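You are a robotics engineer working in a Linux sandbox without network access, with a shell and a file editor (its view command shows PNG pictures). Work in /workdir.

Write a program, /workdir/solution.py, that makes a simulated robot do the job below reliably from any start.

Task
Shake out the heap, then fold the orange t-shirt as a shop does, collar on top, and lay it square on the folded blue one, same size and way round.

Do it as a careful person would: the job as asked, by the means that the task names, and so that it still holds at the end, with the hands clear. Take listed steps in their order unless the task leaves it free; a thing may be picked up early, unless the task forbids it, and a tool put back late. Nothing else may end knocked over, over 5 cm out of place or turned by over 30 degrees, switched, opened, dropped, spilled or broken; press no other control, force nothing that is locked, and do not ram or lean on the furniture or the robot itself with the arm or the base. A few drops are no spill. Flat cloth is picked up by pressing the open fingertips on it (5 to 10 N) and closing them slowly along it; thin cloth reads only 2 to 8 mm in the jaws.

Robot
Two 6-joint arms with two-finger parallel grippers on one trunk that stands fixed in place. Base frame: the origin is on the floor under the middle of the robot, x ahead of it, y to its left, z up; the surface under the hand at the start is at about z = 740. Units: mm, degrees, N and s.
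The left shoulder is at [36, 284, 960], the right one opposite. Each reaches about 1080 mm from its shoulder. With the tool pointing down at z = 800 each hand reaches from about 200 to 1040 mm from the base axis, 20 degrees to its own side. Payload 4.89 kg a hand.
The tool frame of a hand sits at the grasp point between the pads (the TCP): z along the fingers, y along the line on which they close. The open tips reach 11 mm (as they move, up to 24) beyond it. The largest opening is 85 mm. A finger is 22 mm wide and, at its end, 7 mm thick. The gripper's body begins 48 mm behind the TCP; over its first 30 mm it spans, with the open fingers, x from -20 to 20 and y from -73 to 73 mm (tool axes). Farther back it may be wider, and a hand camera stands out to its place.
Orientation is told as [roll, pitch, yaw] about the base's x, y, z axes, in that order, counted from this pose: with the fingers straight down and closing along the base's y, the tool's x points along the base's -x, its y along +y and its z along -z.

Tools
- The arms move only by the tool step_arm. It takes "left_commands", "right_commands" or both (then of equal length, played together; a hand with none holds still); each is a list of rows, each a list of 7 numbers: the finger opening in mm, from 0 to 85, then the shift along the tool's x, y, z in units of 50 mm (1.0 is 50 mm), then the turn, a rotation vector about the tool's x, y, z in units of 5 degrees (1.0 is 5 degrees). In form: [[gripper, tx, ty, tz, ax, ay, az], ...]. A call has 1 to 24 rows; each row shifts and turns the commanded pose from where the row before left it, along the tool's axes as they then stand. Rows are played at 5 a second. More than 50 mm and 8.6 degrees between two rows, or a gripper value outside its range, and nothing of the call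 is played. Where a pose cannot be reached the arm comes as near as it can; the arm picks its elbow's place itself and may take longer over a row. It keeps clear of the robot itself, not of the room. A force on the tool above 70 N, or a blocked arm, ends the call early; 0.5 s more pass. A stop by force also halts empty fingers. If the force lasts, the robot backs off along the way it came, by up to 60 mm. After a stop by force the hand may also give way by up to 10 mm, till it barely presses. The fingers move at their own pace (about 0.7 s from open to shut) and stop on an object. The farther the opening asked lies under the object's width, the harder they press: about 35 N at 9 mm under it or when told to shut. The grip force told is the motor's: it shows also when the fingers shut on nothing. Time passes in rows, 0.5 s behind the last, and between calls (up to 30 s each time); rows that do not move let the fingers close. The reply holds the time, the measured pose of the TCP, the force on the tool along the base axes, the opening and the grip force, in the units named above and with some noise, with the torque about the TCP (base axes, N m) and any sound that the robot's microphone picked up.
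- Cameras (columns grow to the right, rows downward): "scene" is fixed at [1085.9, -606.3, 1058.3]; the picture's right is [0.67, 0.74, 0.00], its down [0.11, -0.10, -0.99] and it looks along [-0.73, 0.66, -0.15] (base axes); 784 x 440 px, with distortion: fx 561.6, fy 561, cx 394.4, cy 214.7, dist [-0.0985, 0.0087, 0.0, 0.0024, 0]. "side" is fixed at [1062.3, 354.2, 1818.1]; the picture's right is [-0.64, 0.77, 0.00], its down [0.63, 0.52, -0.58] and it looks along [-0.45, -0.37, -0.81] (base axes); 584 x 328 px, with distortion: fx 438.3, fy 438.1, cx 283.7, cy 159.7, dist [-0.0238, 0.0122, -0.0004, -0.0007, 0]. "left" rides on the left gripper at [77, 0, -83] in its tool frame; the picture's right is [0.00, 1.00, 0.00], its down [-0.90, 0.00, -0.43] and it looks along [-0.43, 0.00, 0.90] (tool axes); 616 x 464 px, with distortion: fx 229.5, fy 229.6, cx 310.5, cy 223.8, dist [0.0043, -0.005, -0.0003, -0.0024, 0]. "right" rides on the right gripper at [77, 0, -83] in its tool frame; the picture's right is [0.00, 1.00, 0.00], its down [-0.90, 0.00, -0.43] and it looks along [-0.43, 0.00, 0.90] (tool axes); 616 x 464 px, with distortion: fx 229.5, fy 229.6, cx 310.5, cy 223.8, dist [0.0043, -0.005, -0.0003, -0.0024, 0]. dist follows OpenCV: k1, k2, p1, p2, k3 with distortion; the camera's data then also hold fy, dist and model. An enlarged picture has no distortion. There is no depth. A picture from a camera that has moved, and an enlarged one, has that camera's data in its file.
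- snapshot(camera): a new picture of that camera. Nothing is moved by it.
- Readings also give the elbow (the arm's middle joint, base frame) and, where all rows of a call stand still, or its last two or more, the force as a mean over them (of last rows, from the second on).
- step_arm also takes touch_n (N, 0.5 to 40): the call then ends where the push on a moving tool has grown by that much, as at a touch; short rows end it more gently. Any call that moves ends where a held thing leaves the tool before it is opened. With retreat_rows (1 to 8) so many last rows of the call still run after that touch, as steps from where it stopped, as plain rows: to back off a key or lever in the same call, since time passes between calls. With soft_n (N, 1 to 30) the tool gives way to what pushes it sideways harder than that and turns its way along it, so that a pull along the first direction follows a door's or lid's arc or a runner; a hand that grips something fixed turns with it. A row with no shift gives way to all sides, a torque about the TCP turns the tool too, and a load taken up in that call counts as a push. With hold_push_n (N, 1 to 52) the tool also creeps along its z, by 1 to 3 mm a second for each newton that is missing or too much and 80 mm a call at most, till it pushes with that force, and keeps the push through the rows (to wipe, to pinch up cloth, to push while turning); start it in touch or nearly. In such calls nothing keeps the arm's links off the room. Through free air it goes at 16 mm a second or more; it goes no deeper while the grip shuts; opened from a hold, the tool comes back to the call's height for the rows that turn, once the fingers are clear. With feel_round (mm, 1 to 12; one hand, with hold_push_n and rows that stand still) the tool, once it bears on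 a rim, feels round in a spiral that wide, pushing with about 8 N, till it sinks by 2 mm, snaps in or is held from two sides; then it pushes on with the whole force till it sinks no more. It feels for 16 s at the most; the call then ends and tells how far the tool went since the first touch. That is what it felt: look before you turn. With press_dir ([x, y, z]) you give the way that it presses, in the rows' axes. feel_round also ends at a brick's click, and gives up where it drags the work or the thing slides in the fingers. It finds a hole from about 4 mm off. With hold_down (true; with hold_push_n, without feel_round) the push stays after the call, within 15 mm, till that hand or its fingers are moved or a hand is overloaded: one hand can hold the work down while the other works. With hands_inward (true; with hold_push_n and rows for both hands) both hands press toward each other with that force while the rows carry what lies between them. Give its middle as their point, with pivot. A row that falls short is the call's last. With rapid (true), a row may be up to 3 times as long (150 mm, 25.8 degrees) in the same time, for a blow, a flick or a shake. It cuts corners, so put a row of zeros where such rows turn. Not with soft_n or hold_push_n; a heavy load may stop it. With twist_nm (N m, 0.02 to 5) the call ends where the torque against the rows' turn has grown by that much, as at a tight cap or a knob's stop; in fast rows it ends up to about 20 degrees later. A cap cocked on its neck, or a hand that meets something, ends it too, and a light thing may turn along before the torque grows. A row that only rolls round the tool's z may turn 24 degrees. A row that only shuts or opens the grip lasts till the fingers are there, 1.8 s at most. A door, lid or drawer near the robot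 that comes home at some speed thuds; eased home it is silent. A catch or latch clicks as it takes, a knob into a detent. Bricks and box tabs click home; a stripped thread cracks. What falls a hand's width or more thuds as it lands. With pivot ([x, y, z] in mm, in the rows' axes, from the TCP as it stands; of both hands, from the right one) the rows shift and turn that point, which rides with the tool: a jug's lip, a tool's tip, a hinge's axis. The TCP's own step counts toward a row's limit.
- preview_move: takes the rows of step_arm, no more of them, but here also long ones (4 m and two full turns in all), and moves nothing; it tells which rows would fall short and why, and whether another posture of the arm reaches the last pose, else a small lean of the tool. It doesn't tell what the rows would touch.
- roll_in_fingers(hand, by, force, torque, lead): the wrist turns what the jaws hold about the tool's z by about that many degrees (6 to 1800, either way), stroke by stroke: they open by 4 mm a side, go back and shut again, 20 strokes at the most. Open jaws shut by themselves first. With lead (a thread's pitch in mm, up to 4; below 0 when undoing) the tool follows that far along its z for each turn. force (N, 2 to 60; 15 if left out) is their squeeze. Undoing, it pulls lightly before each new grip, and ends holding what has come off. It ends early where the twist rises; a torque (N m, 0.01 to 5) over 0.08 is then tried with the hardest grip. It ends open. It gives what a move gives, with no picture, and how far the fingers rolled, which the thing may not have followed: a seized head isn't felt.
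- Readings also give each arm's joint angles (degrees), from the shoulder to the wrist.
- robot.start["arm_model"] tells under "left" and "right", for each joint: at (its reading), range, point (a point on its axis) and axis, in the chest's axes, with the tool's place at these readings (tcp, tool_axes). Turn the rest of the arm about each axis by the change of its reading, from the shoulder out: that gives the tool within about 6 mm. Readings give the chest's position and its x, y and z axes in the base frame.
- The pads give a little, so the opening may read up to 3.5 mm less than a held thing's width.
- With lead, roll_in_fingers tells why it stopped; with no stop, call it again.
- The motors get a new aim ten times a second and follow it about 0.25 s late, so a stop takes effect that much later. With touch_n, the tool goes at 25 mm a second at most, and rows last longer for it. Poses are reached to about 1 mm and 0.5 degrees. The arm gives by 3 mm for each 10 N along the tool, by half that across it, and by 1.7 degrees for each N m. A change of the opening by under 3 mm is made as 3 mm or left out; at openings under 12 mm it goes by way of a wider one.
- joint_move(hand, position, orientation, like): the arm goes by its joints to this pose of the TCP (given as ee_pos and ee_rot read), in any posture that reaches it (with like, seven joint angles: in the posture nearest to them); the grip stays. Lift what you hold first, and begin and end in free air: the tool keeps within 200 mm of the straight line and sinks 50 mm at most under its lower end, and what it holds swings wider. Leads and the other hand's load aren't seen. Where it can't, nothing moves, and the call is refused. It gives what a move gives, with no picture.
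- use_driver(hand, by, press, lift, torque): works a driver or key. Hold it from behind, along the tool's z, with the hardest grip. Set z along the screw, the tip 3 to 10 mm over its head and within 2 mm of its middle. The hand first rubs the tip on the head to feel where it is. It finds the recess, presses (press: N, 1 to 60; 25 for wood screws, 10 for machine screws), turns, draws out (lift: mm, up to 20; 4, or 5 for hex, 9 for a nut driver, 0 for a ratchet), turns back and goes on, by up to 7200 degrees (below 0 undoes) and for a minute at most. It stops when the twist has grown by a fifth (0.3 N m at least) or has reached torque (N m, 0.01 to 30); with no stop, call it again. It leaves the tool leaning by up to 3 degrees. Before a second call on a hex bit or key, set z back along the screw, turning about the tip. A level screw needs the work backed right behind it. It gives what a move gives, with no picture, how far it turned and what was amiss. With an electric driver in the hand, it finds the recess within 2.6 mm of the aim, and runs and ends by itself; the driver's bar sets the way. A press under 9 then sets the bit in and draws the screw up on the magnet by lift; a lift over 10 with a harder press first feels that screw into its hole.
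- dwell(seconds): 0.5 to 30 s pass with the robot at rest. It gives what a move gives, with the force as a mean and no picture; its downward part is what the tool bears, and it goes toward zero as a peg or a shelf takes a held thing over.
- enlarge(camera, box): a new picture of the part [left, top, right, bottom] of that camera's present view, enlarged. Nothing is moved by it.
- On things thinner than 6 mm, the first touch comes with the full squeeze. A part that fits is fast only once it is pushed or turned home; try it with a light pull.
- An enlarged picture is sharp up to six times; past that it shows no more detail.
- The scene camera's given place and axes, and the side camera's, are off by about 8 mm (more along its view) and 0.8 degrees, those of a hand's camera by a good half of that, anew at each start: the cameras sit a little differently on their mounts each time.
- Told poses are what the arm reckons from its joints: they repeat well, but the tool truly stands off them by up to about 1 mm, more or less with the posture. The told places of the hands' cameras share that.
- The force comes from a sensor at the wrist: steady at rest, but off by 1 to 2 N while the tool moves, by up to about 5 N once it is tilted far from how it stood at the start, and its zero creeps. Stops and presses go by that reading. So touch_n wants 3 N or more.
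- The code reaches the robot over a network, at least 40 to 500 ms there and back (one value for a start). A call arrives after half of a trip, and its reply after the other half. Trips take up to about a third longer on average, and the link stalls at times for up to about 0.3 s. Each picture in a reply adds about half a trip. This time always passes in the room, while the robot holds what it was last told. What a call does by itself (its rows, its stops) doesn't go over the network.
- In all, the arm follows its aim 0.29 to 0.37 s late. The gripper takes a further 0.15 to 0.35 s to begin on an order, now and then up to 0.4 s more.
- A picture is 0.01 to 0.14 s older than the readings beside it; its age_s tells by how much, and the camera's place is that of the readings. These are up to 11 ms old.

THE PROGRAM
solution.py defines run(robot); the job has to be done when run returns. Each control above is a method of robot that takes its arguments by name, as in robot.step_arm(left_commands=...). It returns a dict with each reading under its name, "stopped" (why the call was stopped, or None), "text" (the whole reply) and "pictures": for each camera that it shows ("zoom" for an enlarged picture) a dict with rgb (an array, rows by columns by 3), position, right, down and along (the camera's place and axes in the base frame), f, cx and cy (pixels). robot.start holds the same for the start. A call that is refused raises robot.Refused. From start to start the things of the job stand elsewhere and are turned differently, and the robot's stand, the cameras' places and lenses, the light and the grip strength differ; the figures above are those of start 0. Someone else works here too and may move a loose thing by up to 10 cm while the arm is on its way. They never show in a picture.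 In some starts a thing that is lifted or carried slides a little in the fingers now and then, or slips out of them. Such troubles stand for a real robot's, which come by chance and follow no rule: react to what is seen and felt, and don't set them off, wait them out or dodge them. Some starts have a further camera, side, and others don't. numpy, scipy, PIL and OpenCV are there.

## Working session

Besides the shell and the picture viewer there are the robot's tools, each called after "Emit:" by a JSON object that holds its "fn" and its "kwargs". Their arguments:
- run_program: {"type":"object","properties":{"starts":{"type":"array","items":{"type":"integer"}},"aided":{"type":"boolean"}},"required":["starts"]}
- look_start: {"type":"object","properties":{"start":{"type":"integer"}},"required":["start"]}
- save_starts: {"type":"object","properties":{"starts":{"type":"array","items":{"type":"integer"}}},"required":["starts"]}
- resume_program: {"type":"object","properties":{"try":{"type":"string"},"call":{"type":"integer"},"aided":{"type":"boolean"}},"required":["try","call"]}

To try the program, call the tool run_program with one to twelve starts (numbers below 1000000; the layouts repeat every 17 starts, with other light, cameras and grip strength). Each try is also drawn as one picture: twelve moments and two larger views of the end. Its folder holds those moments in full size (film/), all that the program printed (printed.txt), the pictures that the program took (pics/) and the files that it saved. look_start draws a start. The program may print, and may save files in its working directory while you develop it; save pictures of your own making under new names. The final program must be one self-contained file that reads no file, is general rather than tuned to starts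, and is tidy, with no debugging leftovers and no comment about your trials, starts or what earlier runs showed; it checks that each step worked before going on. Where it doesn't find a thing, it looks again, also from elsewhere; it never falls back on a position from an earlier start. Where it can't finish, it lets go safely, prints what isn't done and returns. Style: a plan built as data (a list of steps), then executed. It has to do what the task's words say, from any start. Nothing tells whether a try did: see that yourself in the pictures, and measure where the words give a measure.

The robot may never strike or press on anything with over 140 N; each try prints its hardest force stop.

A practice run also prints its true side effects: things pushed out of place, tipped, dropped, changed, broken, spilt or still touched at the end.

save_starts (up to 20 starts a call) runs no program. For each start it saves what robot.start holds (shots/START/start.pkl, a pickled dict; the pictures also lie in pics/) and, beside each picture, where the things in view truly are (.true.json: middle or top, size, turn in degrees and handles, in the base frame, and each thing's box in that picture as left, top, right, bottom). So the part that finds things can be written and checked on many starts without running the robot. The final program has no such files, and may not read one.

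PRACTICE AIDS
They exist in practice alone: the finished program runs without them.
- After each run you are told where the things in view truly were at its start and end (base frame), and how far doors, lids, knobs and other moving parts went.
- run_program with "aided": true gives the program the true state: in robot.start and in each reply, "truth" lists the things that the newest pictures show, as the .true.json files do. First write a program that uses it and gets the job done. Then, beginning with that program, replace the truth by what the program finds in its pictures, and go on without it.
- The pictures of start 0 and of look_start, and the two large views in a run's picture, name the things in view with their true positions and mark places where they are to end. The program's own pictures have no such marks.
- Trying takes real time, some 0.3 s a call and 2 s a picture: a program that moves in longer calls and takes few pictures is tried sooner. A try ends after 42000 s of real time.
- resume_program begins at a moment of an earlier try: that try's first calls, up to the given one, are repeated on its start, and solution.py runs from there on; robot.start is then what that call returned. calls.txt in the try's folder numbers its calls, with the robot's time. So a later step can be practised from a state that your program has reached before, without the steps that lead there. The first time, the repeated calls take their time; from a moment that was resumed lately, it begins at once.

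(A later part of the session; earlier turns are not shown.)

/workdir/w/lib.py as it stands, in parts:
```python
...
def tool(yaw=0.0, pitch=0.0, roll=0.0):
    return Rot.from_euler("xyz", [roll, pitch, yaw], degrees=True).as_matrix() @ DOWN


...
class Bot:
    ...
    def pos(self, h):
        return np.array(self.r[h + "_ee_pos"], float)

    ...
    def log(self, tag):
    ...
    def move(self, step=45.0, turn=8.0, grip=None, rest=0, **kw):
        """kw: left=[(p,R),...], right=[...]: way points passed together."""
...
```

View /workdir/runs/003_start4/film.png

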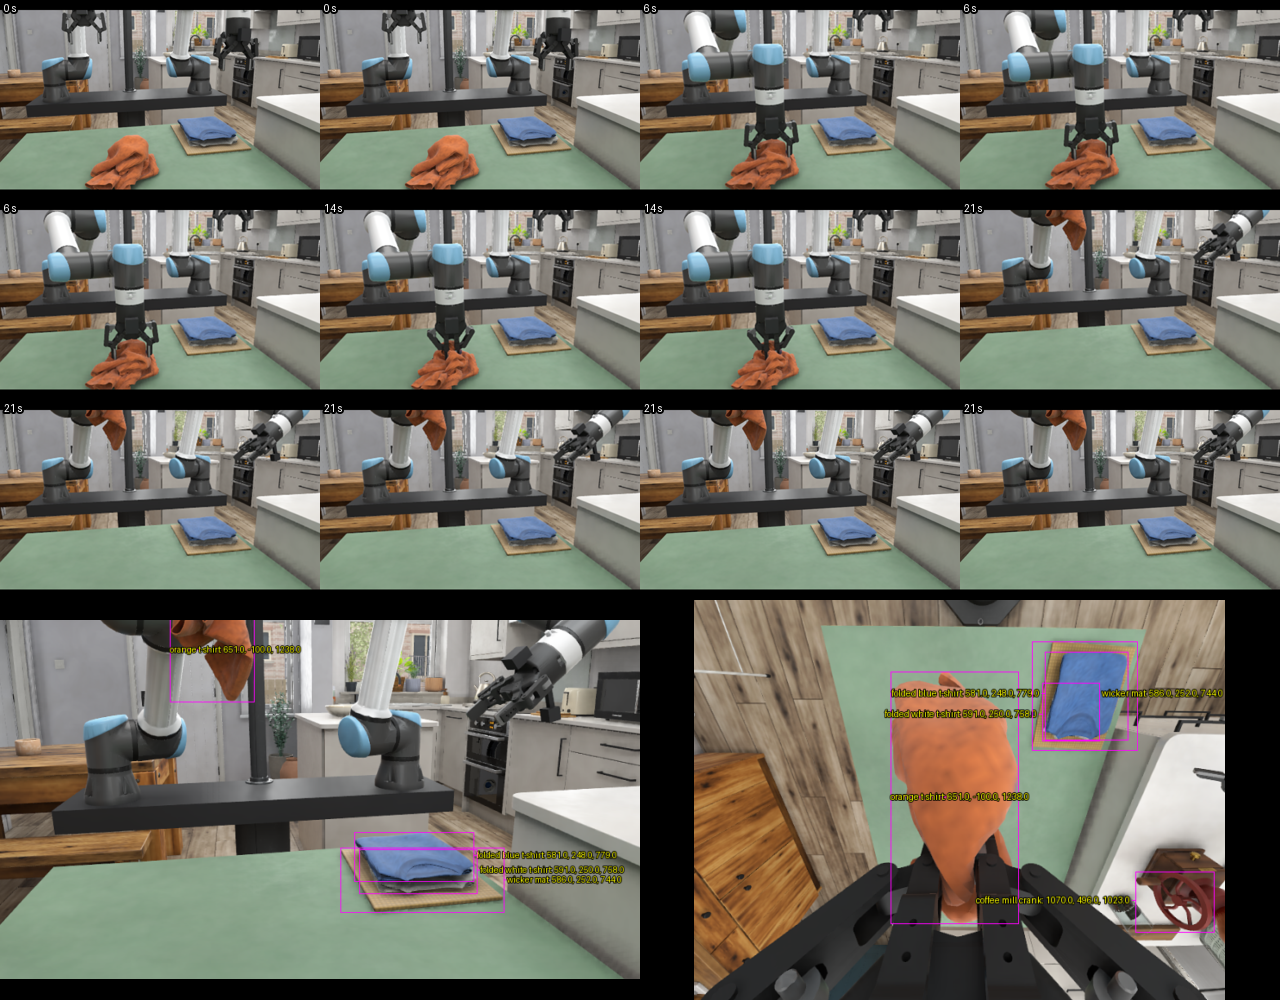

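```bash
cd /workdir; cat > w/e2.py <<'E'

import pickle
def truth(b):
    return [t for t in b.r['truth'] if t['name'].startswith('orange')][0]

def run(robot):
    b = Bot(robot)
    print('wallclock', time.time())
    b.log('start')
    T = truth(b); c = np.array(T['centre'])
    key = tuple(np.round(b.pos('left')[:2]).astype(int))
    b.move(left=((500, 400, 1150), tool(0)), right=((c[0]-60, c[1]-250, 830), tool(0))); b.log('above')
    if key == (692, 298):
        for w in (85, 60, 40, 20, 0):
            b.move(right=((c[0]-60, c[1]-250, 775), tool(0)), grip=w, rest=4)
            b.move(right=((c[0]-60, c[1]-250, 740), tool(0)), touch_n=5, step=5); b.log(f'touch {w}')
            r = robot.dwell(seconds=0.5); print(r['right_ee_pos'], r['right_wrist_force'])
            b.r = r
        b.move(right=((c[0]-60, c[1]-250, 950), tool(0)), grip=85)
    for yaw in (0, 90):
        d = np.array([np.cos(np.radians(yaw)), np.sin(np.radians(yaw)), 0])
        b.move(right=(np.array([c[0], c[1], 1000]) + 10*d, tool(yaw, 8))); b.log('view')
        r = robot.enlarge(camera='right', box=[170, 30, 450, 240]); print(r['text'])
    print('wallclock', time.time())
E
cat w/lib.py w/e2.py > solution.py
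```

```text
(no output)
```

Emit:
{"fn": "run_program", "kwargs": {"starts": [4,3,2,10,11,13,14,15], "aided": true}}

```text
start 4: the program ran to its end; ended at 33 s after 21 calls; force stops 0; side effects: none; picture: runs/004_start4/film.png
truly, at the start (base frame, mm): orange t-shirt middle [776.0, -64.0, 772.0], its own corners (two of the hem, then the upper outer ends) [[698.0, -78.0, 741.0], [769.0, -62.0, 741.0], [836.0, -157.0, 741.0], [713.0, 6.0, 741.0]], the middle of its top edge [862.0, -77.0, 745.0], 20% lying open; folded blue t-shirt middle [581.0, 248.0, 779.0], turned -91.0 degrees; folded white t-shirt middle [591.0, 250.0, 758.0], turned -94.0 degrees; wicker mat middle [586.0, 252.0, 744.0], turned -92.0 degrees; coffee mill crank middle [1070.0, 496.0, 1023.0], turned to -0.0 degrees (shut 0.0, open 360.0)
truly, at the end (base frame, mm): orange t-shirt middle [776.0, -64.0, 772.0], its own corners (two of the hem, then the upper outer ends) [[698.0, -78.0, 741.0], [769.0, -62.0, 741.0], [836.0, -157.0, 741.0], [713.0, 6.0, 741.0]], the middle of its top edge [862.0, -77.0, 745.0], 20% lying open; folded blue t-shirt middle [581.0, 248.0, 779.0], turned -91.0 degrees; folded white t-shirt middle [591.0, 250.0, 758.0], turned -94.0 degrees; wicker mat middle [586.0, 252.0, 744.0], turned -92.0 degrees
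truly, parts that move: coffee mill crank turns from 0 (shut) to 360 (open) degrees: -0 at the start, -0 to -0 on the way, -0 at the end
 5 (right hand): the force on the tool changed by as much as was asked; the commanded pose now lies on the row's line, as far along as the tool got []
    left [500.0, 400.4, 1150.4] [0.0, 0.0, 0.0] F [0.2, 0.1, 0.0] w 85.3 0.0
    right [716.1, -313.9, 764.2] [-0.1, -0.1, 0.0] F [-0.5, 0.0, 1.1] w 20.4 0.1
    T {'centre': [776.0, -64.0, 772.0], 'corners': [[670.0, -25.0, 744.0], [837.0, -176.0, 748.0], [880.0, -97.0, 742.0], [694.0, 26.0, 743.0]], 'top_z': 851.0, 'own_corners': [[698.0, -78.0, 741.0], [769.0, -62.0, 741.0], [836.0, -157.0, 741.0], [713.0, 6.0, 741.0]], 'lies_open': 0.2, 'neck': [862.0, -77.0, 745.0]}
[716.1, -313.9, 764.2] [0.3, -0.1, 0.1]
[touch 0] wall 64 t 24.3 stopped in row 5 (right hand): the force on the tool changed by as much as was asked; the commanded pose now lies on the row's line, as far along as the tool got []
    left [500.1, 400.3, 1150.4] [0.0, 0.0, 0.0] F [0.0, -0.2, -0.4] w 85.3 0.0
    right [716.1, -313.9, 763.9] [-0.1, 0.0, 0.0] F [-0.3, -0.1, 0.6] w 0.0 18.4
    T {'centre': [776.0, -64.0, 772.0], 'corners': [[670.0, -25.0, 744.0], [837.0, -176.0, 748.0], [880.0, -97.0, 742.0], [694.0, 26.0, 743.0]], 'top_z': 851.0, 'own_corners': [[698.0, -78.0, 741.0], [769.0, -62.0, 741.0], [836.0, -157.0, 741.0], [713.0, 6.0, 741.0]], 'lies_open': 0.2, 'neck': [862.0, -77.0, 745.0]}
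[716.1, -314.0, 763.9] [-0.4, 0.0, -0.1]
[view] wall 78 t 29.2  []
    left [500.0, 400.8, 1150.4] [0.0, 0.0, 0.0] F [0.4, 0.1, -0.2] w 85.3 0.1
    right [785.8, -63.6, 1001.6] [0.2, 7.9, 0.0] F [0.1, -1.3, 0.1] w 85.3 0.1
    T {'centre': [776.0, -64.0, 772.0], 'corners': [[670.0, -25.0, 744.0], [837.0, -176.0, 748.0], [880.0, -97.0, 742.0], [694.0, 26.0, 743.0]], 'top_z': 851.0, 'own_corners': [[698.0, -78.0, 741.0], [769.0, -62.0, 741.0], [836.0, -157.0, 741.0], [713.0, 6.0, 741.0]], 'lies_open': 0.2, 'neck': [862.0, -77.0, 745.0]}
2.19 times; it has an f, cx and cy of its own
[view] wall 86 t 32.5  []
    left [500.1, 400.4, 1150.4] [0.0, 0.0, 0.0] F [0.0, -0.1, -0.6] w 85.3 0.0
    right [776.3, -54.2, 1000.3] [-0.1, 7.8, 90.1] F [0.4, -0.6, 0.0] w 85.3 0.1
    T {'centre': [776.0, -64.0, 772.0], 'corners': [[670.0, -25.0, 744.0], [837.0, -176.0, 748.0], [880.0, -97.0, 742.0], [694.0, 26.0, 743.0]], 'top_z': 851.0, 'own_corners': [[698.0, -78.0, 741.0], [769.0, -62.0, 741.0], [836.0, -157.0, 741.0], [713.0, 6.0, 741.0]], 'lies_open': 0.2, 'neck': [862.0, -77.0, 745.0]}
2.19 times; it has an f, cx and cy of its own
wallclock 1798674174.26329

start 3: the program ran to its end; ended at 9 s after 5 calls; force stops 0; side effects: none; picture: runs/004_start3/film.png
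truly, at the start (base frame, mm): orange t-shirt middle [626.0, -50.0, 772.0], its own corners (two of the hem, then the upper outer ends) [[547.0, -45.0, 741.0], [620.0, -46.0, 741.0], [663.0, -154.0, 741.0], [581.0, 33.0, 741.0]], the middle of its top edge [707.0, -83.0, 745.0], 20% lying open; folded blue t-shirt middle [474.0, 240.0, 779.0], turned -91.0 degrees; folded white t-shirt middle [484.0, 242.0, 758.0], turned -94.0 degrees; wicker mat middle [479.0, 244.0, 744.0], turned -92.0 degrees; coffee mill crank middle [970.0, 496.0, 1023.0], turned to -0.0 degrees (shut 0.0, open 360.0)
truly, at the end (base frame, mm): orange t-shirt middle [626.0, -50.0, 772.0], its own corners (two of the hem, then the upper outer ends) [[547.0, -45.0, 741.0], [620.0, -46.0, 741.0], [663.0, -154.0, 741.0], [581.0, 33.0, 741.0]], the middle of its top edge [707.0, -83.0, 745.0], 20% lying open; folded blue t-shirt middle [474.0, 240.0, 779.0], turned -91.0 degrees; folded white t-shirt middle [484.0, 242.0, 758.0], turned -94.0 degrees; wicker mat middle [479.0, 244.0, 744.0], turned -92.0 degrees
truly, parts that move: coffee mill crank turns from 0 (shut) to 360 (open) degrees: -0 at the start, -0 to -0 on the way, -0 at the end
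wallclock 1798674098.4009879
[start] wall 0 t 0.0  ['scene', 'right', 'left', 'side']
    left [624.0, 242.7, 1070.0] [0.0, 0.1, 0.0] F [0.0, 0.0, 0.0] w 85.3 0.2
    right [522.0, -203.6, 1083.5] [0.0, 0.0, 0.0] F [0.0, 0.0, 0.0] w 85.3 0.1
    T {'centre': [626.0, -50.0, 772.0], 'corners': [[532.0, 12.0, 744.0], [660.0, -173.0, 748.0], [720.0, -106.0, 742.0], [567.0, 57.0, 743.0]], 'top_z': 851.0, 'own_corners': [[547.0, -45.0, 741.0], [620.0, -46.0, 741.0], [663.0, -154.0, 741.0], [581.0, 33.0, 741.0]], 'lies_open': 0.2, 'neck': [707.0, -83.0, 745.0]}
[above] wall 5 t 2.3  []
    left [499.6, 400.3, 1150.2] [-0.1, -0.1, 0.0] F [0.4, -0.5, 0.0] w 85.3 0.0
    right [566.1, -299.8, 830.0] [0.0, 0.1, 0.0] F [0.1, 0.2, 0.7] w 85.3 0.1
    T {'centre': [626.0, -50.0, 772.0], 'corners': [[532.0, 12.0, 744.0], [660.0, -173.0, 748.0], [720.0, -106.0, 742.0], [567.0, 57.0, 743.0]], 'top_z': 851.0, 'own_corners': [[547.0, -45.0, 741.0], [620.0, -46.0, 741.0], [663.0, -154.0, 741.0], [581.0, 33.0, 741.0]], 'lies_open': 0.2, 'neck': [707.0, -83.0, 745.0]}
[view] wall 9 t 4.6  []
    left [499.9, 400.2, 1150.0] [0.0, 0.1, 0.0] F [0.1, -0.7, 0.6] w 85.3 0.1
    right [635.7, -50.1, 1000.1] [-0.3, 8.0, -0.2] F [0.3, 0.5, -0.3] w 85.3 0.1
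    T {'centre': [626.0, -50.0, 772.0], 'corners': [[532.0, 12.0, 744.0], [660.0, -173.0, 748.0], [720.0, -106.0, 742.0], [567.0, 57.0, 743.0]], 'top_z': 851.0, 'own_corners': [[547.0, -45.0, 741.0], [620.0, -46.0, 741.0], [663.0, -154.0, 741.0], [581.0, 33.0, 741.0]], 'lies_open': 0.2, 'neck': [707.0, -83.0, 745.0]}
2.19 times; it has an f, cx and cy of its own
[view] wall 20 t 8.4  []
    left [499.8, 400.1, 1150.0] [0.0, 0.1, 0.0] F [-0.3, -0.2, 0.0] w 85.3 0.2
    right [625.8, -40.1, 1000.0] [0.1, 7.8, 90.3] F [0.0, 0.4, 0.7] w 85.3 0.1
    T {'centre': [626.0, -50.0, 772.0], 'corners': [[532.0, 12.0, 744.0], [660.0, -173.0, 748.0], [720.0, -106.0, 742.0], [567.0, 57.0, 743.0]], 'top_z': 851.0, 'own_corners': [[547.0, -45.0, 741.0], [620.0, -46.0, 741.0], [663.0, -154.0, 741.0], [581.0, 33.0, 741.0]], 'lies_open': 0.2, 'neck': [707.0, -83.0, 745.0]}
2.19 times; it has an f, cx and cy of its own
wallclock 1798674120.250569

start 2: the program ran to its end; ended at 9 s after 5 calls; force stops 0; side effects: none; picture: runs/004_start2/film.png
truly, at the start (base frame, mm): orange t-shirt middle [621.0, -122.0, 772.0], its own corners (two of the hem, then the upper outer ends) [[542.0, -116.0, 741.0], [615.0, -118.0, 741.0], [656.0, -227.0, 741.0], [578.0, -38.0, 741.0]], the middle of its top edge [701.0, -156.0, 745.0], 21% lying open; folded blue t-shirt middle [429.0, 191.0, 779.0], turned -85.0 degrees; folded white t-shirt middle [441.0, 198.0, 758.0], turned -87.0 degrees; wicker mat middle [434.0, 196.0, 744.0], turned -86.0 degrees
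truly, at the end (base frame, mm): orange t-shirt middle [621.0, -122.0, 772.0], its own corners (two of the hem, then the upper outer ends) [[542.0, -116.0, 741.0], [615.0, -118.0, 741.0], [656.0, -227.0, 741.0], [578.0, -38.0, 741.0]], the middle of its top edge [701.0, -156.0, 745.0], 21% lying open; folded blue t-shirt middle [429.0, 191.0, 779.0], turned -85.0 degrees; folded white t-shirt middle [441.0, 198.0, 758.0], turned -87.0 degrees; coffee mill crank middle [920.0, 446.0, 1023.0], turned to -0.0 degrees (shut 0.0, open 360.0); wicker mat middle [434.0, 196.0, 744.0], turned -86.0 degrees
truly, parts that move: coffee mill crank turns from 0 (shut) to 360 (open) degrees: -0 at the start, -0 to -0 on the way, -0 at the end
wallclock 1798674146.3941069
[start] wall 0 t 0.0  ['scene', 'right', 'left', 'side']
    left [533.5, 173.4, 1071.6] [0.0, -0.1, 0.1] F [0.0, 0.0, 0.0] w 85.1 0.1
    right [505.9, -241.5, 1107.8] [0.0, 0.0, 0.0] F [0.0, 0.0, 0.0] w 85.1 0.0
    T {'centre': [621.0, -122.0, 772.0], 'corners': [[528.0, -58.0, 744.0], [652.0, -246.0, 749.0], [714.0, -180.0, 742.0], [565.0, -14.0, 743.0]], 'top_z': 851.0, 'own_corners': [[542.0, -116.0, 741.0], [615.0, -118.0, 741.0], [656.0, -227.0, 741.0], [578.0, -38.0, 741.0]], 'lies_open': 0.21, 'neck': [701.0, -156.0, 745.0]}
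[above] wall 5 t 2.2  []
    left [500.2, 400.0, 1149.5] [-0.1, -0.2, 0.1] F [0.2, -0.1, -0.6] w 85.1 0.1
    right [561.3, -371.4, 830.0] [0.1, 0.1, 0.0] F [-0.3, 0.1, 0.3] w 85.1 0.1
    T {'centre': [621.0, -122.0, 772.0], 'corners': [[528.0, -58.0, 744.0], [652.0, -246.0, 749.0], [714.0, -180.0, 742.0], [565.0, -14.0, 743.0]], 'top_z': 851.0, 'own_corners': [[542.0, -116.0, 741.0], [615.0, -118.0, 741.0], [656.0, -227.0, 741.0], [578.0, -38.0, 741.0]], 'lies_open': 0.21, 'neck': [701.0, -156.0, 745.0]}
[view] wall 11 t 4.6  []
    left [500.0, 400.3, 1149.5] [0.1, -0.1, 0.1] F [0.0, 0.0, -0.3] w 85.1 0.1
    right [630.3, -121.3, 999.5] [-0.1, 7.9, -0.1] F [-0.2, 0.1, 0.4] w 85.1 0.0
    T {'centre': [621.0, -122.0, 772.0], 'corners': [[528.0, -58.0, 744.0], [652.0, -246.0, 749.0], [714.0, -180.0, 742.0], [565.0, -14.0, 743.0]], 'top_z': 851.0, 'own_corners': [[542.0, -116.0, 741.0], [615.0, -118.0, 741.0], [656.0, -227.0, 741.0], [578.0, -38.0, 741.0]], 'lies_open': 0.21, 'neck': [701.0, -156.0, 745.0]}
2.19 times; it has an f, cx and cy of its own
[view] wall 20 t 8.4  []
    left [500.2, 399.8, 1149.6] [0.0, -0.1, 0.1] F [-0.1, -0.2, -0.3] w 85.1 0.0
    right [622.0, -112.6, 1000.4] [0.1, 7.7, 90.0] F [-0.6, 0.3, 0.1] w 85.1 0.1
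    T {'centre': [621.0, -122.0, 772.0], 'corners': [[528.0, -58.0, 744.0], [652.0, -246.0, 749.0], [714.0, -180.0, 742.0], [565.0, -14.0, 743.0]], 'top_z': 851.0, 'own_corners': [[542.0, -116.0, 741.0], [615.0, -118.0, 741.0], [656.0, -227.0, 741.0], [578.0, -38.0, 741.0]], 'lies_open': 0.21, 'neck': [701.0, -156.0, 745.0]}
2.19 times; it has an f, cx and cy of its own
wallclock 1798674168.9617872

start 10: the program ran to its end; ended at 8 s after 5 calls; force stops 0; side effects: none; picture: runs/004_start10/film.png
truly, at the start (base frame, mm): orange t-shirt middle [556.0, -78.0, 772.0], its own corners (two of the hem, then the upper outer ends) [[477.0, -65.0, 741.0], [550.0, -73.0, 741.0], [583.0, -185.0, 741.0], [518.0, 9.0, 741.0]], the middle of its top edge [633.0, -117.0, 745.0], 21% lying open; folded blue t-shirt middle [395.0, 245.0, 779.0], turned -89.0 degrees; folded white t-shirt middle [405.0, 249.0, 758.0], turned -91.0 degrees; wicker mat middle [400.0, 250.0, 744.0], turned -90.0 degrees; coffee mill crank middle [870.0, 496.0, 1023.0], turned to -0.0 degrees (shut 0.0, open 360.0)
truly, at the end (base frame, mm): orange t-shirt middle [556.0, -78.0, 772.0], its own corners (two of the hem, then the upper outer ends) [[477.0, -65.0, 741.0], [550.0, -73.0, 741.0], [583.0, -185.0, 741.0], [518.0, 9.0, 741.0]], the middle of its top edge [633.0, -117.0, 745.0], 21% lying open; coffee mill crank middle [870.0, 496.0, 1023.0], turned to -0.0 degrees (shut 0.0, open 360.0); folded blue t-shirt middle [395.0, 245.0, 779.0], turned -89.0 degrees; folded white t-shirt middle [405.0, 249.0, 758.0], turned -91.0 degrees; wicker mat middle [400.0, 250.0, 744.0], turned -90.0 degrees; grounds drawer middle [848.0, 590.0, 947.0], slid to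 0.0 (shut 0.0, open 85.0)
truly, parts that move: coffee mill crank turns from 0 (shut) to 360 (open) degrees: -0 at the start, -0 to -0 on the way, -0 at the end; grounds drawer slides from 0 (shut) to 85 (open) mm: 0 at the start, 0 to 0 on the way, 0 at the end
wallclock 1798674102.2734241
[start] wall 0 t 0.0  ['scene', 'right', 'left', 'side']
    left [595.4, 181.4, 1048.7] [0.0, 0.0, 0.0] F [0.0, 0.0, 0.0] w 85.3 0.0
    right [611.3, -219.7, 1084.2] [0.0, 0.0, 0.0] F [0.0, 0.0, 0.0] w 85.3 0.0
    T {'centre': [556.0, -78.0, 772.0], 'corners': [[468.0, -7.0, 744.0], [578.0, -203.0, 749.0], [644.0, -141.0, 742.0], [507.0, 35.0, 743.0]], 'top_z': 851.0, 'own_corners': [[477.0, -65.0, 741.0], [550.0, -73.0, 741.0], [583.0, -185.0, 741.0], [518.0, 9.0, 741.0]], 'lies_open': 0.21, 'neck': [633.0, -117.0, 745.0]}
[above] wall 5 t 2.3  []
    left [499.9, 400.2, 1150.1] [-0.1, 0.0, 0.0] F [-0.8, -0.7, -0.9] w 85.3 0.0
    right [495.6, -328.0, 829.8] [0.1, 0.0, 0.0] F [0.2, -0.2, 0.2] w 85.3 0.1
    T {'centre': [556.0, -78.0, 772.0], 'corners': [[468.0, -7.0, 744.0], [578.0, -203.0, 749.0], [644.0, -141.0, 742.0], [507.0, 35.0, 743.0]], 'top_z': 851.0, 'own_corners': [[477.0, -65.0, 741.0], [550.0, -73.0, 741.0], [583.0, -185.0, 741.0], [518.0, 9.0, 741.0]], 'lies_open': 0.21, 'neck': [633.0, -117.0, 745.0]}
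[view] wall 11 t 4.5  []
    left [500.0, 399.9, 1150.1] [0.0, 0.0, 0.0] F [-1.0, -0.1, -1.5] w 85.3 0.2
    right [566.5, -77.6, 1000.0] [-0.1, 8.1, 0.0] F [0.2, 0.0, -0.2] w 85.3 0.1
    T {'centre': [556.0, -78.0, 772.0], 'corners': [[468.0, -7.0, 744.0], [578.0, -203.0, 749.0], [644.0, -141.0, 742.0], [507.0, 35.0, 743.0]], 'top_z': 851.0, 'own_corners': [[477.0, -65.0, 741.0], [550.0, -73.0, 741.0], [583.0, -185.0, 741.0], [518.0, 9.0, 741.0]], 'lies_open': 0.21, 'neck': [633.0, -117.0, 745.0]}
2.19 times; it has an f, cx and cy of its own
[view] wall 19 t 8.0  []
    left [500.0, 399.9, 1150.1] [0.0, 0.0, 0.0] F [-1.2, -0.6, -1.9] w 85.3 0.1
    right [555.4, -68.7, 1000.8] [0.0, 7.8, 90.0] F [0.1, -0.3, 0.1] w 85.3 0.0
    T {'centre': [556.0, -78.0, 772.0], 'corners': [[468.0, -7.0, 744.0], [578.0, -203.0, 749.0], [644.0, -141.0, 742.0], [507.0, 35.0, 743.0]], 'top_z': 851.0, 'own_corners': [[477.0, -65.0, 741.0], [550.0, -73.0, 741.0], [583.0, -185.0, 741.0], [518.0, 9.0, 741.0]], 'lies_open': 0.21, 'neck': [633.0, -117.0, 745.0]}
2.19 times; it has an f, cx and cy of its own
wallclock 1798674123.8192704

start 11: the program ran to its end; ended at 8 s after 5 calls; force stops 0; side effects: none; picture: runs/004_start11/film.png
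truly, at the start (base frame, mm): orange t-shirt middle [603.0, -207.0, 772.0], its own corners (two of the hem, then the upper outer ends) [[523.0, -207.0, 741.0], [596.0, -203.0, 741.0], [647.0, -308.0, 741.0], [552.0, -127.0, 741.0]], the middle of its top edge [685.0, -233.0, 745.0], 21% lying open; folded blue t-shirt middle [415.0, 95.0, 779.0], turned -90.0 degrees; folded white t-shirt middle [425.0, 97.0, 758.0], turned -93.0 degrees; wicker mat middle [420.0, 99.0, 744.0], turned -91.0 degrees; coffee mill crank middle [920.0, 346.0, 1023.0], turned to -0.0 degrees (shut 0.0, open 360.0)
truly, at the end (base frame, mm): orange t-shirt middle [603.0, -207.0, 772.0], its own corners (two of the hem, then the upper outer ends) [[523.0, -207.0, 741.0], [596.0, -203.0, 741.0], [647.0, -308.0, 741.0], [552.0, -127.0, 741.0]], the middle of its top edge [685.0, -233.0, 745.0], 21% lying open; folded blue t-shirt middle [415.0, 95.0, 779.0], turned -90.0 degrees; folded white t-shirt middle [425.0, 97.0, 758.0], turned -93.0 degrees; wicker mat middle [420.0, 99.0, 744.0], turned -91.0 degrees; odds and ends drawer middle [727.0, 491.0, 781.0], slid to 0.0 (shut 0.0, open 435.0); coffee mill crank middle [920.0, 346.0, 1023.0], turned to -0.0 degrees (shut 0.0, open 360.0); grounds drawer middle [898.0, 440.0, 947.0], slid to 0.0 (shut 0.0, open 85.0)
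truly, parts that move: coffee mill crank turns from 0 (shut) to 360 (open) degrees: -0 at the start, -0 to -0 on the way, -0 at the end; odds and ends drawer slides from 0 (shut) to 435 (open) mm: 0 at the start, 0 to 0 on the way, 0 at the end; grounds drawer slides from 0 (shut) to 85 (open) mm: 0 at the start, 0 to 0 on the way, 0 at the end
wallclock 1798674100.7720175
[start] wall 0 t 0.0  ['scene', 'right', 'left', 'side']
    left [549.4, 111.0, 1039.3] [0.0, 0.0, 0.0] F [0.0, 0.0, 0.0] w 85.2 0.0
    right [551.1, -516.3, 1031.3] [0.0, 0.0, 0.0] F [0.0, 0.0, 0.0] w 85.2 0.0
    T {'centre': [603.0, -207.0, 772.0], 'corners': [[504.0, -151.0, 744.0], [644.0, -327.0, 748.0], [700.0, -256.0, 742.0], [537.0, -104.0, 743.0]], 'top_z': 851.0, 'own_corners': [[523.0, -207.0, 741.0], [596.0, -203.0, 741.0], [647.0, -308.0, 741.0], [552.0, -127.0, 741.0]], 'lies_open': 0.21, 'neck': [685.0, -233.0, 745.0]}
[above] wall 5 t 2.2  []
    left [499.1, 400.0, 1149.7] [-0.2, -0.2, 0.0] F [0.9, 0.2, 0.3] w 85.2 0.0
    right [542.8, -456.5, 830.0] [0.0, 0.0, 0.0] F [0.3, 0.3, 0.4] w 85.2 0.0
    T {'centre': [603.0, -207.0, 772.0], 'corners': [[504.0, -151.0, 744.0], [644.0, -327.0, 748.0], [700.0, -256.0, 742.0], [537.0, -104.0, 743.0]], 'top_z': 851.0, 'own_corners': [[523.0, -207.0, 741.0], [596.0, -203.0, 741.0], [647.0, -308.0, 741.0], [552.0, -127.0, 741.0]], 'lies_open': 0.21, 'neck': [685.0, -233.0, 745.0]}
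[view] wall 11 t 4.6  []
    left [499.3, 399.9, 1149.7] [0.0, -0.1, 0.0] F [0.4, -0.7, 0.2] w 85.2 0.1
    right [612.4, -207.5, 1000.1] [0.1, 8.0, 0.0] F [-0.2, -0.3, 0.3] w 85.2 0.0
    T {'centre': [603.0, -207.0, 772.0], 'corners': [[504.0, -151.0, 744.0], [644.0, -327.0, 748.0], [700.0, -256.0, 742.0], [537.0, -104.0, 743.0]], 'top_z': 851.0, 'own_corners': [[523.0, -207.0, 741.0], [596.0, -203.0, 741.0], [647.0, -308.0, 741.0], [552.0, -127.0, 741.0]], 'lies_open': 0.21, 'neck': [685.0, -233.0, 745.0]}
2.19 times; it has an f, cx and cy of its own
[view] wall 21 t 8.0  []
    left [499.5, 399.8, 1149.6] [0.0, 0.0, 0.0] F [0.3, -0.7, 0.0] w 85.2 0.0
    right [603.1, -197.0, 1000.3] [-0.2, 8.1, 89.9] F [0.7, -0.3, -0.1] w 85.2 0.0
    T {'centre': [603.0, -207.0, 772.0], 'corners': [[504.0, -151.0, 744.0], [644.0, -327.0, 748.0], [700.0, -256.0, 742.0], [537.0, -104.0, 743.0]], 'top_z': 851.0, 'own_corners': [[523.0, -207.0, 741.0], [596.0, -203.0, 741.0], [647.0, -308.0, 741.0], [552.0, -127.0, 741.0]], 'lies_open': 0.21, 'neck': [685.0, -233.0, 745.0]}
2.19 times; it has an f, cx and cy of its own
wallclock 1798674123.8997078

start 13: the program ran to its end; ended at 8 s after 5 calls; force stops 0; side effects: none; picture: runs/004_start13/film.png
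truly, at the start (base frame, mm): orange t-shirt middle [679.0, -181.0, 772.0], its own corners (two of the hem, then the upper outer ends) [[602.0, -164.0, 741.0], [674.0, -176.0, 741.0], [700.0, -289.0, 741.0], [647.0, -92.0, 741.0]], the middle of its top edge [754.0, -225.0, 745.0], 20% lying open; folded blue t-shirt middle [536.0, 96.0, 779.0], turned -88.0 degrees; folded white t-shirt middle [547.0, 101.0, 758.0], turned -90.0 degrees; wicker mat middle [541.0, 100.0, 744.0], turned -89.0 degrees
truly, at the end (base frame, mm): orange t-shirt middle [679.0, -181.0, 772.0], its own corners (two of the hem, then the upper outer ends) [[602.0, -164.0, 741.0], [674.0, -176.0, 741.0], [700.0, -289.0, 741.0], [647.0, -92.0, 741.0]], the middle of its top edge [754.0, -225.0, 745.0], 20% lying open; folded blue t-shirt middle [536.0, 96.0, 779.0], turned -88.0 degrees; folded white t-shirt middle [547.0, 101.0, 758.0], turned -90.0 degrees; wicker mat middle [541.0, 100.0, 744.0], turned -89.0 degrees
wallclock 1798674101.0270305
[start] wall 0 t 0.0  ['scene', 'right', 'left', 'side']
    left [548.9, 113.5, 1050.2] [0.0, 0.0, 0.0] F [0.0, 0.0, 0.0] w 85.3 0.1
    right [618.3, -421.7, 1026.8] [0.0, 0.0, 0.0] F [0.0, 0.0, 0.0] w 85.3 0.1
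    T {'centre': [679.0, -181.0, 772.0], 'corners': [[596.0, -105.0, 744.0], [694.0, -307.0, 749.0], [763.0, -250.0, 742.0], [638.0, -66.0, 743.0]], 'top_z': 851.0, 'own_corners': [[602.0, -164.0, 741.0], [674.0, -176.0, 741.0], [700.0, -289.0, 741.0], [647.0, -92.0, 741.0]], 'lies_open': 0.2, 'neck': [754.0, -225.0, 745.0]}
[above] wall 4 t 2.1  []
    left [499.1, 400.4, 1150.3] [-0.2, -0.1, 0.0] F [0.2, -0.2, 0.1] w 85.3 0.0
    right [618.9, -431.2, 829.6] [0.0, 0.0, 0.0] F [0.1, -0.7, 0.4] w 85.3 0.1
    T {'centre': [679.0, -181.0, 772.0], 'corners': [[596.0, -105.0, 744.0], [694.0, -307.0, 749.0], [763.0, -250.0, 742.0], [638.0, -66.0, 743.0]], 'top_z': 851.0, 'own_corners': [[602.0, -164.0, 741.0], [674.0, -176.0, 741.0], [700.0, -289.0, 741.0], [647.0, -92.0, 741.0]], 'lies_open': 0.2, 'neck': [754.0, -225.0, 745.0]}
[view] wall 9 t 4.2  []
    left [499.6, 399.9, 1150.2] [0.0, 0.0, 0.0] F [0.3, -0.2, 0.4] w 85.3 0.0
    right [688.4, -180.6, 1000.0] [-0.1, 8.0, -0.1] F [-0.6, -0.8, -0.3] w 85.3 0.1
    T {'centre': [679.0, -181.0, 772.0], 'corners': [[596.0, -105.0, 744.0], [694.0, -307.0, 749.0], [763.0, -250.0, 742.0], [638.0, -66.0, 743.0]], 'top_z': 851.0, 'own_corners': [[602.0, -164.0, 741.0], [674.0, -176.0, 741.0], [700.0, -289.0, 741.0], [647.0, -92.0, 741.0]], 'lies_open': 0.2, 'neck': [754.0, -225.0, 745.0]}
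2.19 times; it has an f, cx and cy of its own
[view] wall 18 t 7.5  []
    left [499.6, 400.0, 1150.1] [0.0, 0.0, 0.0] F [0.0, -0.2, 0.2] w 85.3 0.1
    right [679.0, -171.5, 1000.3] [0.0, 8.1, 90.1] F [-0.2, -0.3, 0.7] w 85.3 0.1
    T {'centre': [679.0, -181.0, 772.0], 'corners': [[596.0, -105.0, 744.0], [694.0, -307.0, 749.0], [763.0, -250.0, 742.0], [638.0, -66.0, 743.0]], 'top_z': 851.0, 'own_corners': [[602.0, -164.0, 741.0], [674.0, -176.0, 741.0], [700.0, -289.0, 741.0], [647.0, -92.0, 741.0]], 'lies_open': 0.2, 'neck': [754.0, -225.0, 745.0]}
2.19 times; it has an f, cx and cy of its own
wallclock 1798674120.3522005

start 14: the program ran to its end; ended at 7 s after 5 calls; force stops 0; side effects: none; picture: runs/004_start14/film.png
truly, at the start (base frame, mm): orange t-shirt middle [570.0, -87.0, 772.0], its own corners (two of the hem, then the upper outer ends) [[493.0, -69.0, 741.0], [565.0, -82.0, 741.0], [591.0, -195.0, 741.0], [539.0, 2.0, 741.0]], the middle of its top edge [645.0, -132.0, 745.0], 20% lying open; folded blue t-shirt middle [395.0, 245.0, 779.0], turned -89.0 degrees; folded white t-shirt middle [405.0, 249.0, 758.0], turned -91.0 degrees; wicker mat middle [400.0, 250.0, 744.0], turned -90.0 degrees
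truly, at the end (base frame, mm): orange t-shirt middle [570.0, -87.0, 772.0], its own corners (two of the hem, then the upper outer ends) [[493.0, -69.0, 741.0], [565.0, -82.0, 741.0], [591.0, -195.0, 741.0], [539.0, 2.0, 741.0]], the middle of its top edge [645.0, -132.0, 745.0], 20% lying open; folded blue t-shirt middle [395.0, 245.0, 779.0], turned -89.0 degrees; folded white t-shirt middle [405.0, 249.0, 758.0], turned -91.0 degrees; wicker mat middle [400.0, 250.0, 744.0], turned -90.0 degrees; grounds drawer middle [848.0, 590.0, 947.0], slid to 0.0 (shut 0.0, open 85.0)
truly, parts that move: grounds drawer slides from 0 (shut) to 85 (open) mm: 0 at the start, 0 to 0 on the way, 0 at the end
wallclock 1798674146.2658114
[start] wall 0 t 0.0  ['scene', 'right', 'left', 'side']
    left [516.7, 216.8, 1061.4] [0.0, 0.0, 0.0] F [0.0, 0.0, 0.0] w 85.2 0.0
    right [519.6, -210.5, 1036.1] [-0.1, 0.1, -0.1] F [0.0, 0.0, 0.0] w 85.2 0.0
    T {'centre': [570.0, -87.0, 772.0], 'corners': [[488.0, -10.0, 744.0], [584.0, -214.0, 748.0], [654.0, -157.0, 742.0], [530.0, 28.0, 743.0]], 'top_z': 851.0, 'own_corners': [[493.0, -69.0, 741.0], [565.0, -82.0, 741.0], [591.0, -195.0, 741.0], [539.0, 2.0, 741.0]], 'lies_open': 0.2, 'neck': [645.0, -132.0, 745.0]}
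[above] wall 6 t 1.9  []
    left [500.0, 399.8, 1150.8] [-0.2, -0.1, 0.0] F [0.0, 0.2, -0.3] w 85.2 0.0
    right [509.8, -336.4, 829.9] [0.1, 0.1, -0.1] F [-0.3, -0.4, 0.3] w 85.2 0.0
    T {'centre': [570.0, -87.0, 772.0], 'corners': [[488.0, -10.0, 744.0], [584.0, -214.0, 748.0], [654.0, -157.0, 742.0], [530.0, 28.0, 743.0]], 'top_z': 851.0, 'own_corners': [[493.0, -69.0, 741.0], [565.0, -82.0, 741.0], [591.0, -195.0, 741.0], [539.0, 2.0, 741.0]], 'lies_open': 0.2, 'neck': [645.0, -132.0, 745.0]}
[view] wall 12 t 4.1  []
    left [500.1, 399.7, 1150.4] [0.0, 0.0, 0.0] F [-0.2, 0.2, -0.2] w 85.2 0.0
    right [579.0, -86.1, 1000.1] [-0.3, 7.7, -0.2] F [0.1, -0.5, -0.2] w 85.2 0.0
    T {'centre': [570.0, -87.0, 772.0], 'corners': [[488.0, -10.0, 744.0], [584.0, -214.0, 748.0], [654.0, -157.0, 742.0], [530.0, 28.0, 743.0]], 'top_z': 851.0, 'own_corners': [[493.0, -69.0, 741.0], [565.0, -82.0, 741.0], [591.0, -195.0, 741.0], [539.0, 2.0, 741.0]], 'lies_open': 0.2, 'neck': [645.0, -132.0, 745.0]}
2.19 times; it has an f, cx and cy of its own
[view] wall 20 t 7.3  []
    left [499.9, 399.5, 1150.5] [0.0, 0.0, 0.0] F [-0.2, -0.3, -0.2] w 85.2 0.1
    right [571.0, -78.2, 999.9] [0.1, 7.6, 90.2] F [-0.2, -0.2, 0.1] w 85.2 0.1
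    T {'centre': [570.0, -87.0, 772.0], 'corners': [[488.0, -10.0, 744.0], [584.0, -214.0, 748.0], [654.0, -157.0, 742.0], [530.0, 28.0, 743.0]], 'top_z': 851.0, 'own_corners': [[493.0, -69.0, 741.0], [565.0, -82.0, 741.0], [591.0, -195.0, 741.0], [539.0, 2.0, 741.0]], 'lies_open': 0.2, 'neck': [645.0, -132.0, 745.0]}
2.19 times; it has an f, cx and cy of its own
wallclock 1798674167.0977972

start 15: the program ran to its end; ended at 8 s after 5 calls; force stops 0; side effects: none; picture: runs/004_start15/film.png
truly, at the start (base frame, mm): orange t-shirt middle [688.0, -353.0, 772.0], its own corners (two of the hem, then the upper outer ends) [[611.0, -372.0, 741.0], [681.0, -351.0, 741.0], [755.0, -441.0, 741.0], [620.0, -288.0, 741.0]], the middle of its top edge [775.0, -360.0, 745.0], 21% lying open; folded blue t-shirt middle [469.0, -59.0, 779.0], turned -93.0 degrees; folded white t-shirt middle [479.0, -59.0, 758.0], turned -95.0 degrees; wicker mat middle [474.0, -55.0, 744.0], turned -94.0 degrees
truly, at the end (base frame, mm): orange t-shirt middle [688.0, -353.0, 772.0], its own corners (two of the hem, then the upper outer ends) [[611.0, -372.0, 741.0], [681.0, -351.0, 741.0], [755.0, -441.0, 741.0], [620.0, -288.0, 741.0]], the middle of its top edge [775.0, -360.0, 745.0], 21% lying open; folded blue t-shirt middle [469.0, -59.0, 779.0], turned -93.0 degrees; folded white t-shirt middle [479.0, -59.0, 758.0], turned -95.0 degrees; wicker mat middle [474.0, -55.0, 744.0], turned -94.0 degrees
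wallclock 1798674102.03976
[start] wall 0 t 0.0  ['scene', 'right', 'left', 'side']
    left [559.5, -23.2, 1028.0] [0.1, 0.0, 0.0] F [0.0, 0.0, 0.0] w 85.2 0.0
    right [413.9, -524.1, 1056.4] [-0.1, -0.1, 0.1] F [0.0, 0.0, 0.0] w 85.2 0.0
    T {'centre': [688.0, -353.0, 772.0], 'corners': [[580.0, -322.0, 744.0], [757.0, -460.0, 748.0], [794.0, -378.0, 742.0], [600.0, -269.0, 743.0]], 'top_z': 851.0, 'own_corners': [[611.0, -372.0, 741.0], [681.0, -351.0, 741.0], [755.0, -441.0, 741.0], [620.0, -288.0, 741.0]], 'lies_open': 0.21, 'neck': [775.0, -360.0, 745.0]}
[above] wall 5 t 2.8  []
    left [499.9, 399.2, 1149.8] [-0.1, 0.0, 0.0] F [0.2, -0.3, 0.0] w 85.2 0.2
    right [627.5, -603.1, 829.5] [-0.1, 0.0, 0.1] F [0.0, 0.0, -0.1] w 85.2 0.1
    T {'centre': [688.0, -353.0, 772.0], 'corners': [[580.0, -322.0, 744.0], [757.0, -460.0, 748.0], [794.0, -378.0, 742.0], [600.0, -269.0, 743.0]], 'top_z': 851.0, 'own_corners': [[611.0, -372.0, 741.0], [681.0, -351.0, 741.0], [755.0, -441.0, 741.0], [620.0, -288.0, 741.0]], 'lies_open': 0.21, 'neck': [775.0, -360.0, 745.0]}
[view] wall 10 t 4.9  []
    left [499.7, 399.5, 1149.9] [0.1, 0.1, 0.0] F [-0.1, 0.1, 0.3] w 85.2 0.1
    right [698.7, -353.8, 1000.2] [-0.2, 8.1, 0.0] F [0.0, 0.0, 0.2] w 85.2 0.1
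    T {'centre': [688.0, -353.0, 772.0], 'corners': [[580.0, -322.0, 744.0], [757.0, -460.0, 748.0], [794.0, -378.0, 742.0], [600.0, -269.0, 743.0]], 'top_z': 851.0, 'own_corners': [[611.0, -372.0, 741.0], [681.0, -351.0, 741.0], [755.0, -441.0, 741.0], [620.0, -288.0, 741.0]], 'lies_open': 0.21, 'neck': [775.0, -360.0, 745.0]}
2.19 times; it has an f, cx and cy of its own
[view] wall 19 t 8.1  []
    left [500.2, 399.8, 1149.5] [0.0, 0.1, 0.0] F [0.1, 0.0, 0.0] w 85.2 0.0
    right [687.5, -343.2, 1000.6] [-0.2, 7.5, 89.9] F [-0.4, 0.7, -0.4] w 85.2 0.1
    T {'centre': [688.0, -353.0, 772.0], 'corners': [[580.0, -322.0, 744.0], [757.0, -460.0, 748.0], [794.0, -378.0, 742.0], [600.0, -269.0, 743.0]], 'top_z': 851.0, 'own_corners': [[611.0, -372.0, 741.0], [681.0, -351.0, 741.0], [755.0, -441.0, 741.0], [620.0, -288.0, 741.0]], 'lies_open': 0.21, 'neck': [775.0, -360.0, 745.0]}
2.19 times; it has an f, cx and cy of its own
wallclock 1798674122.6259758
```

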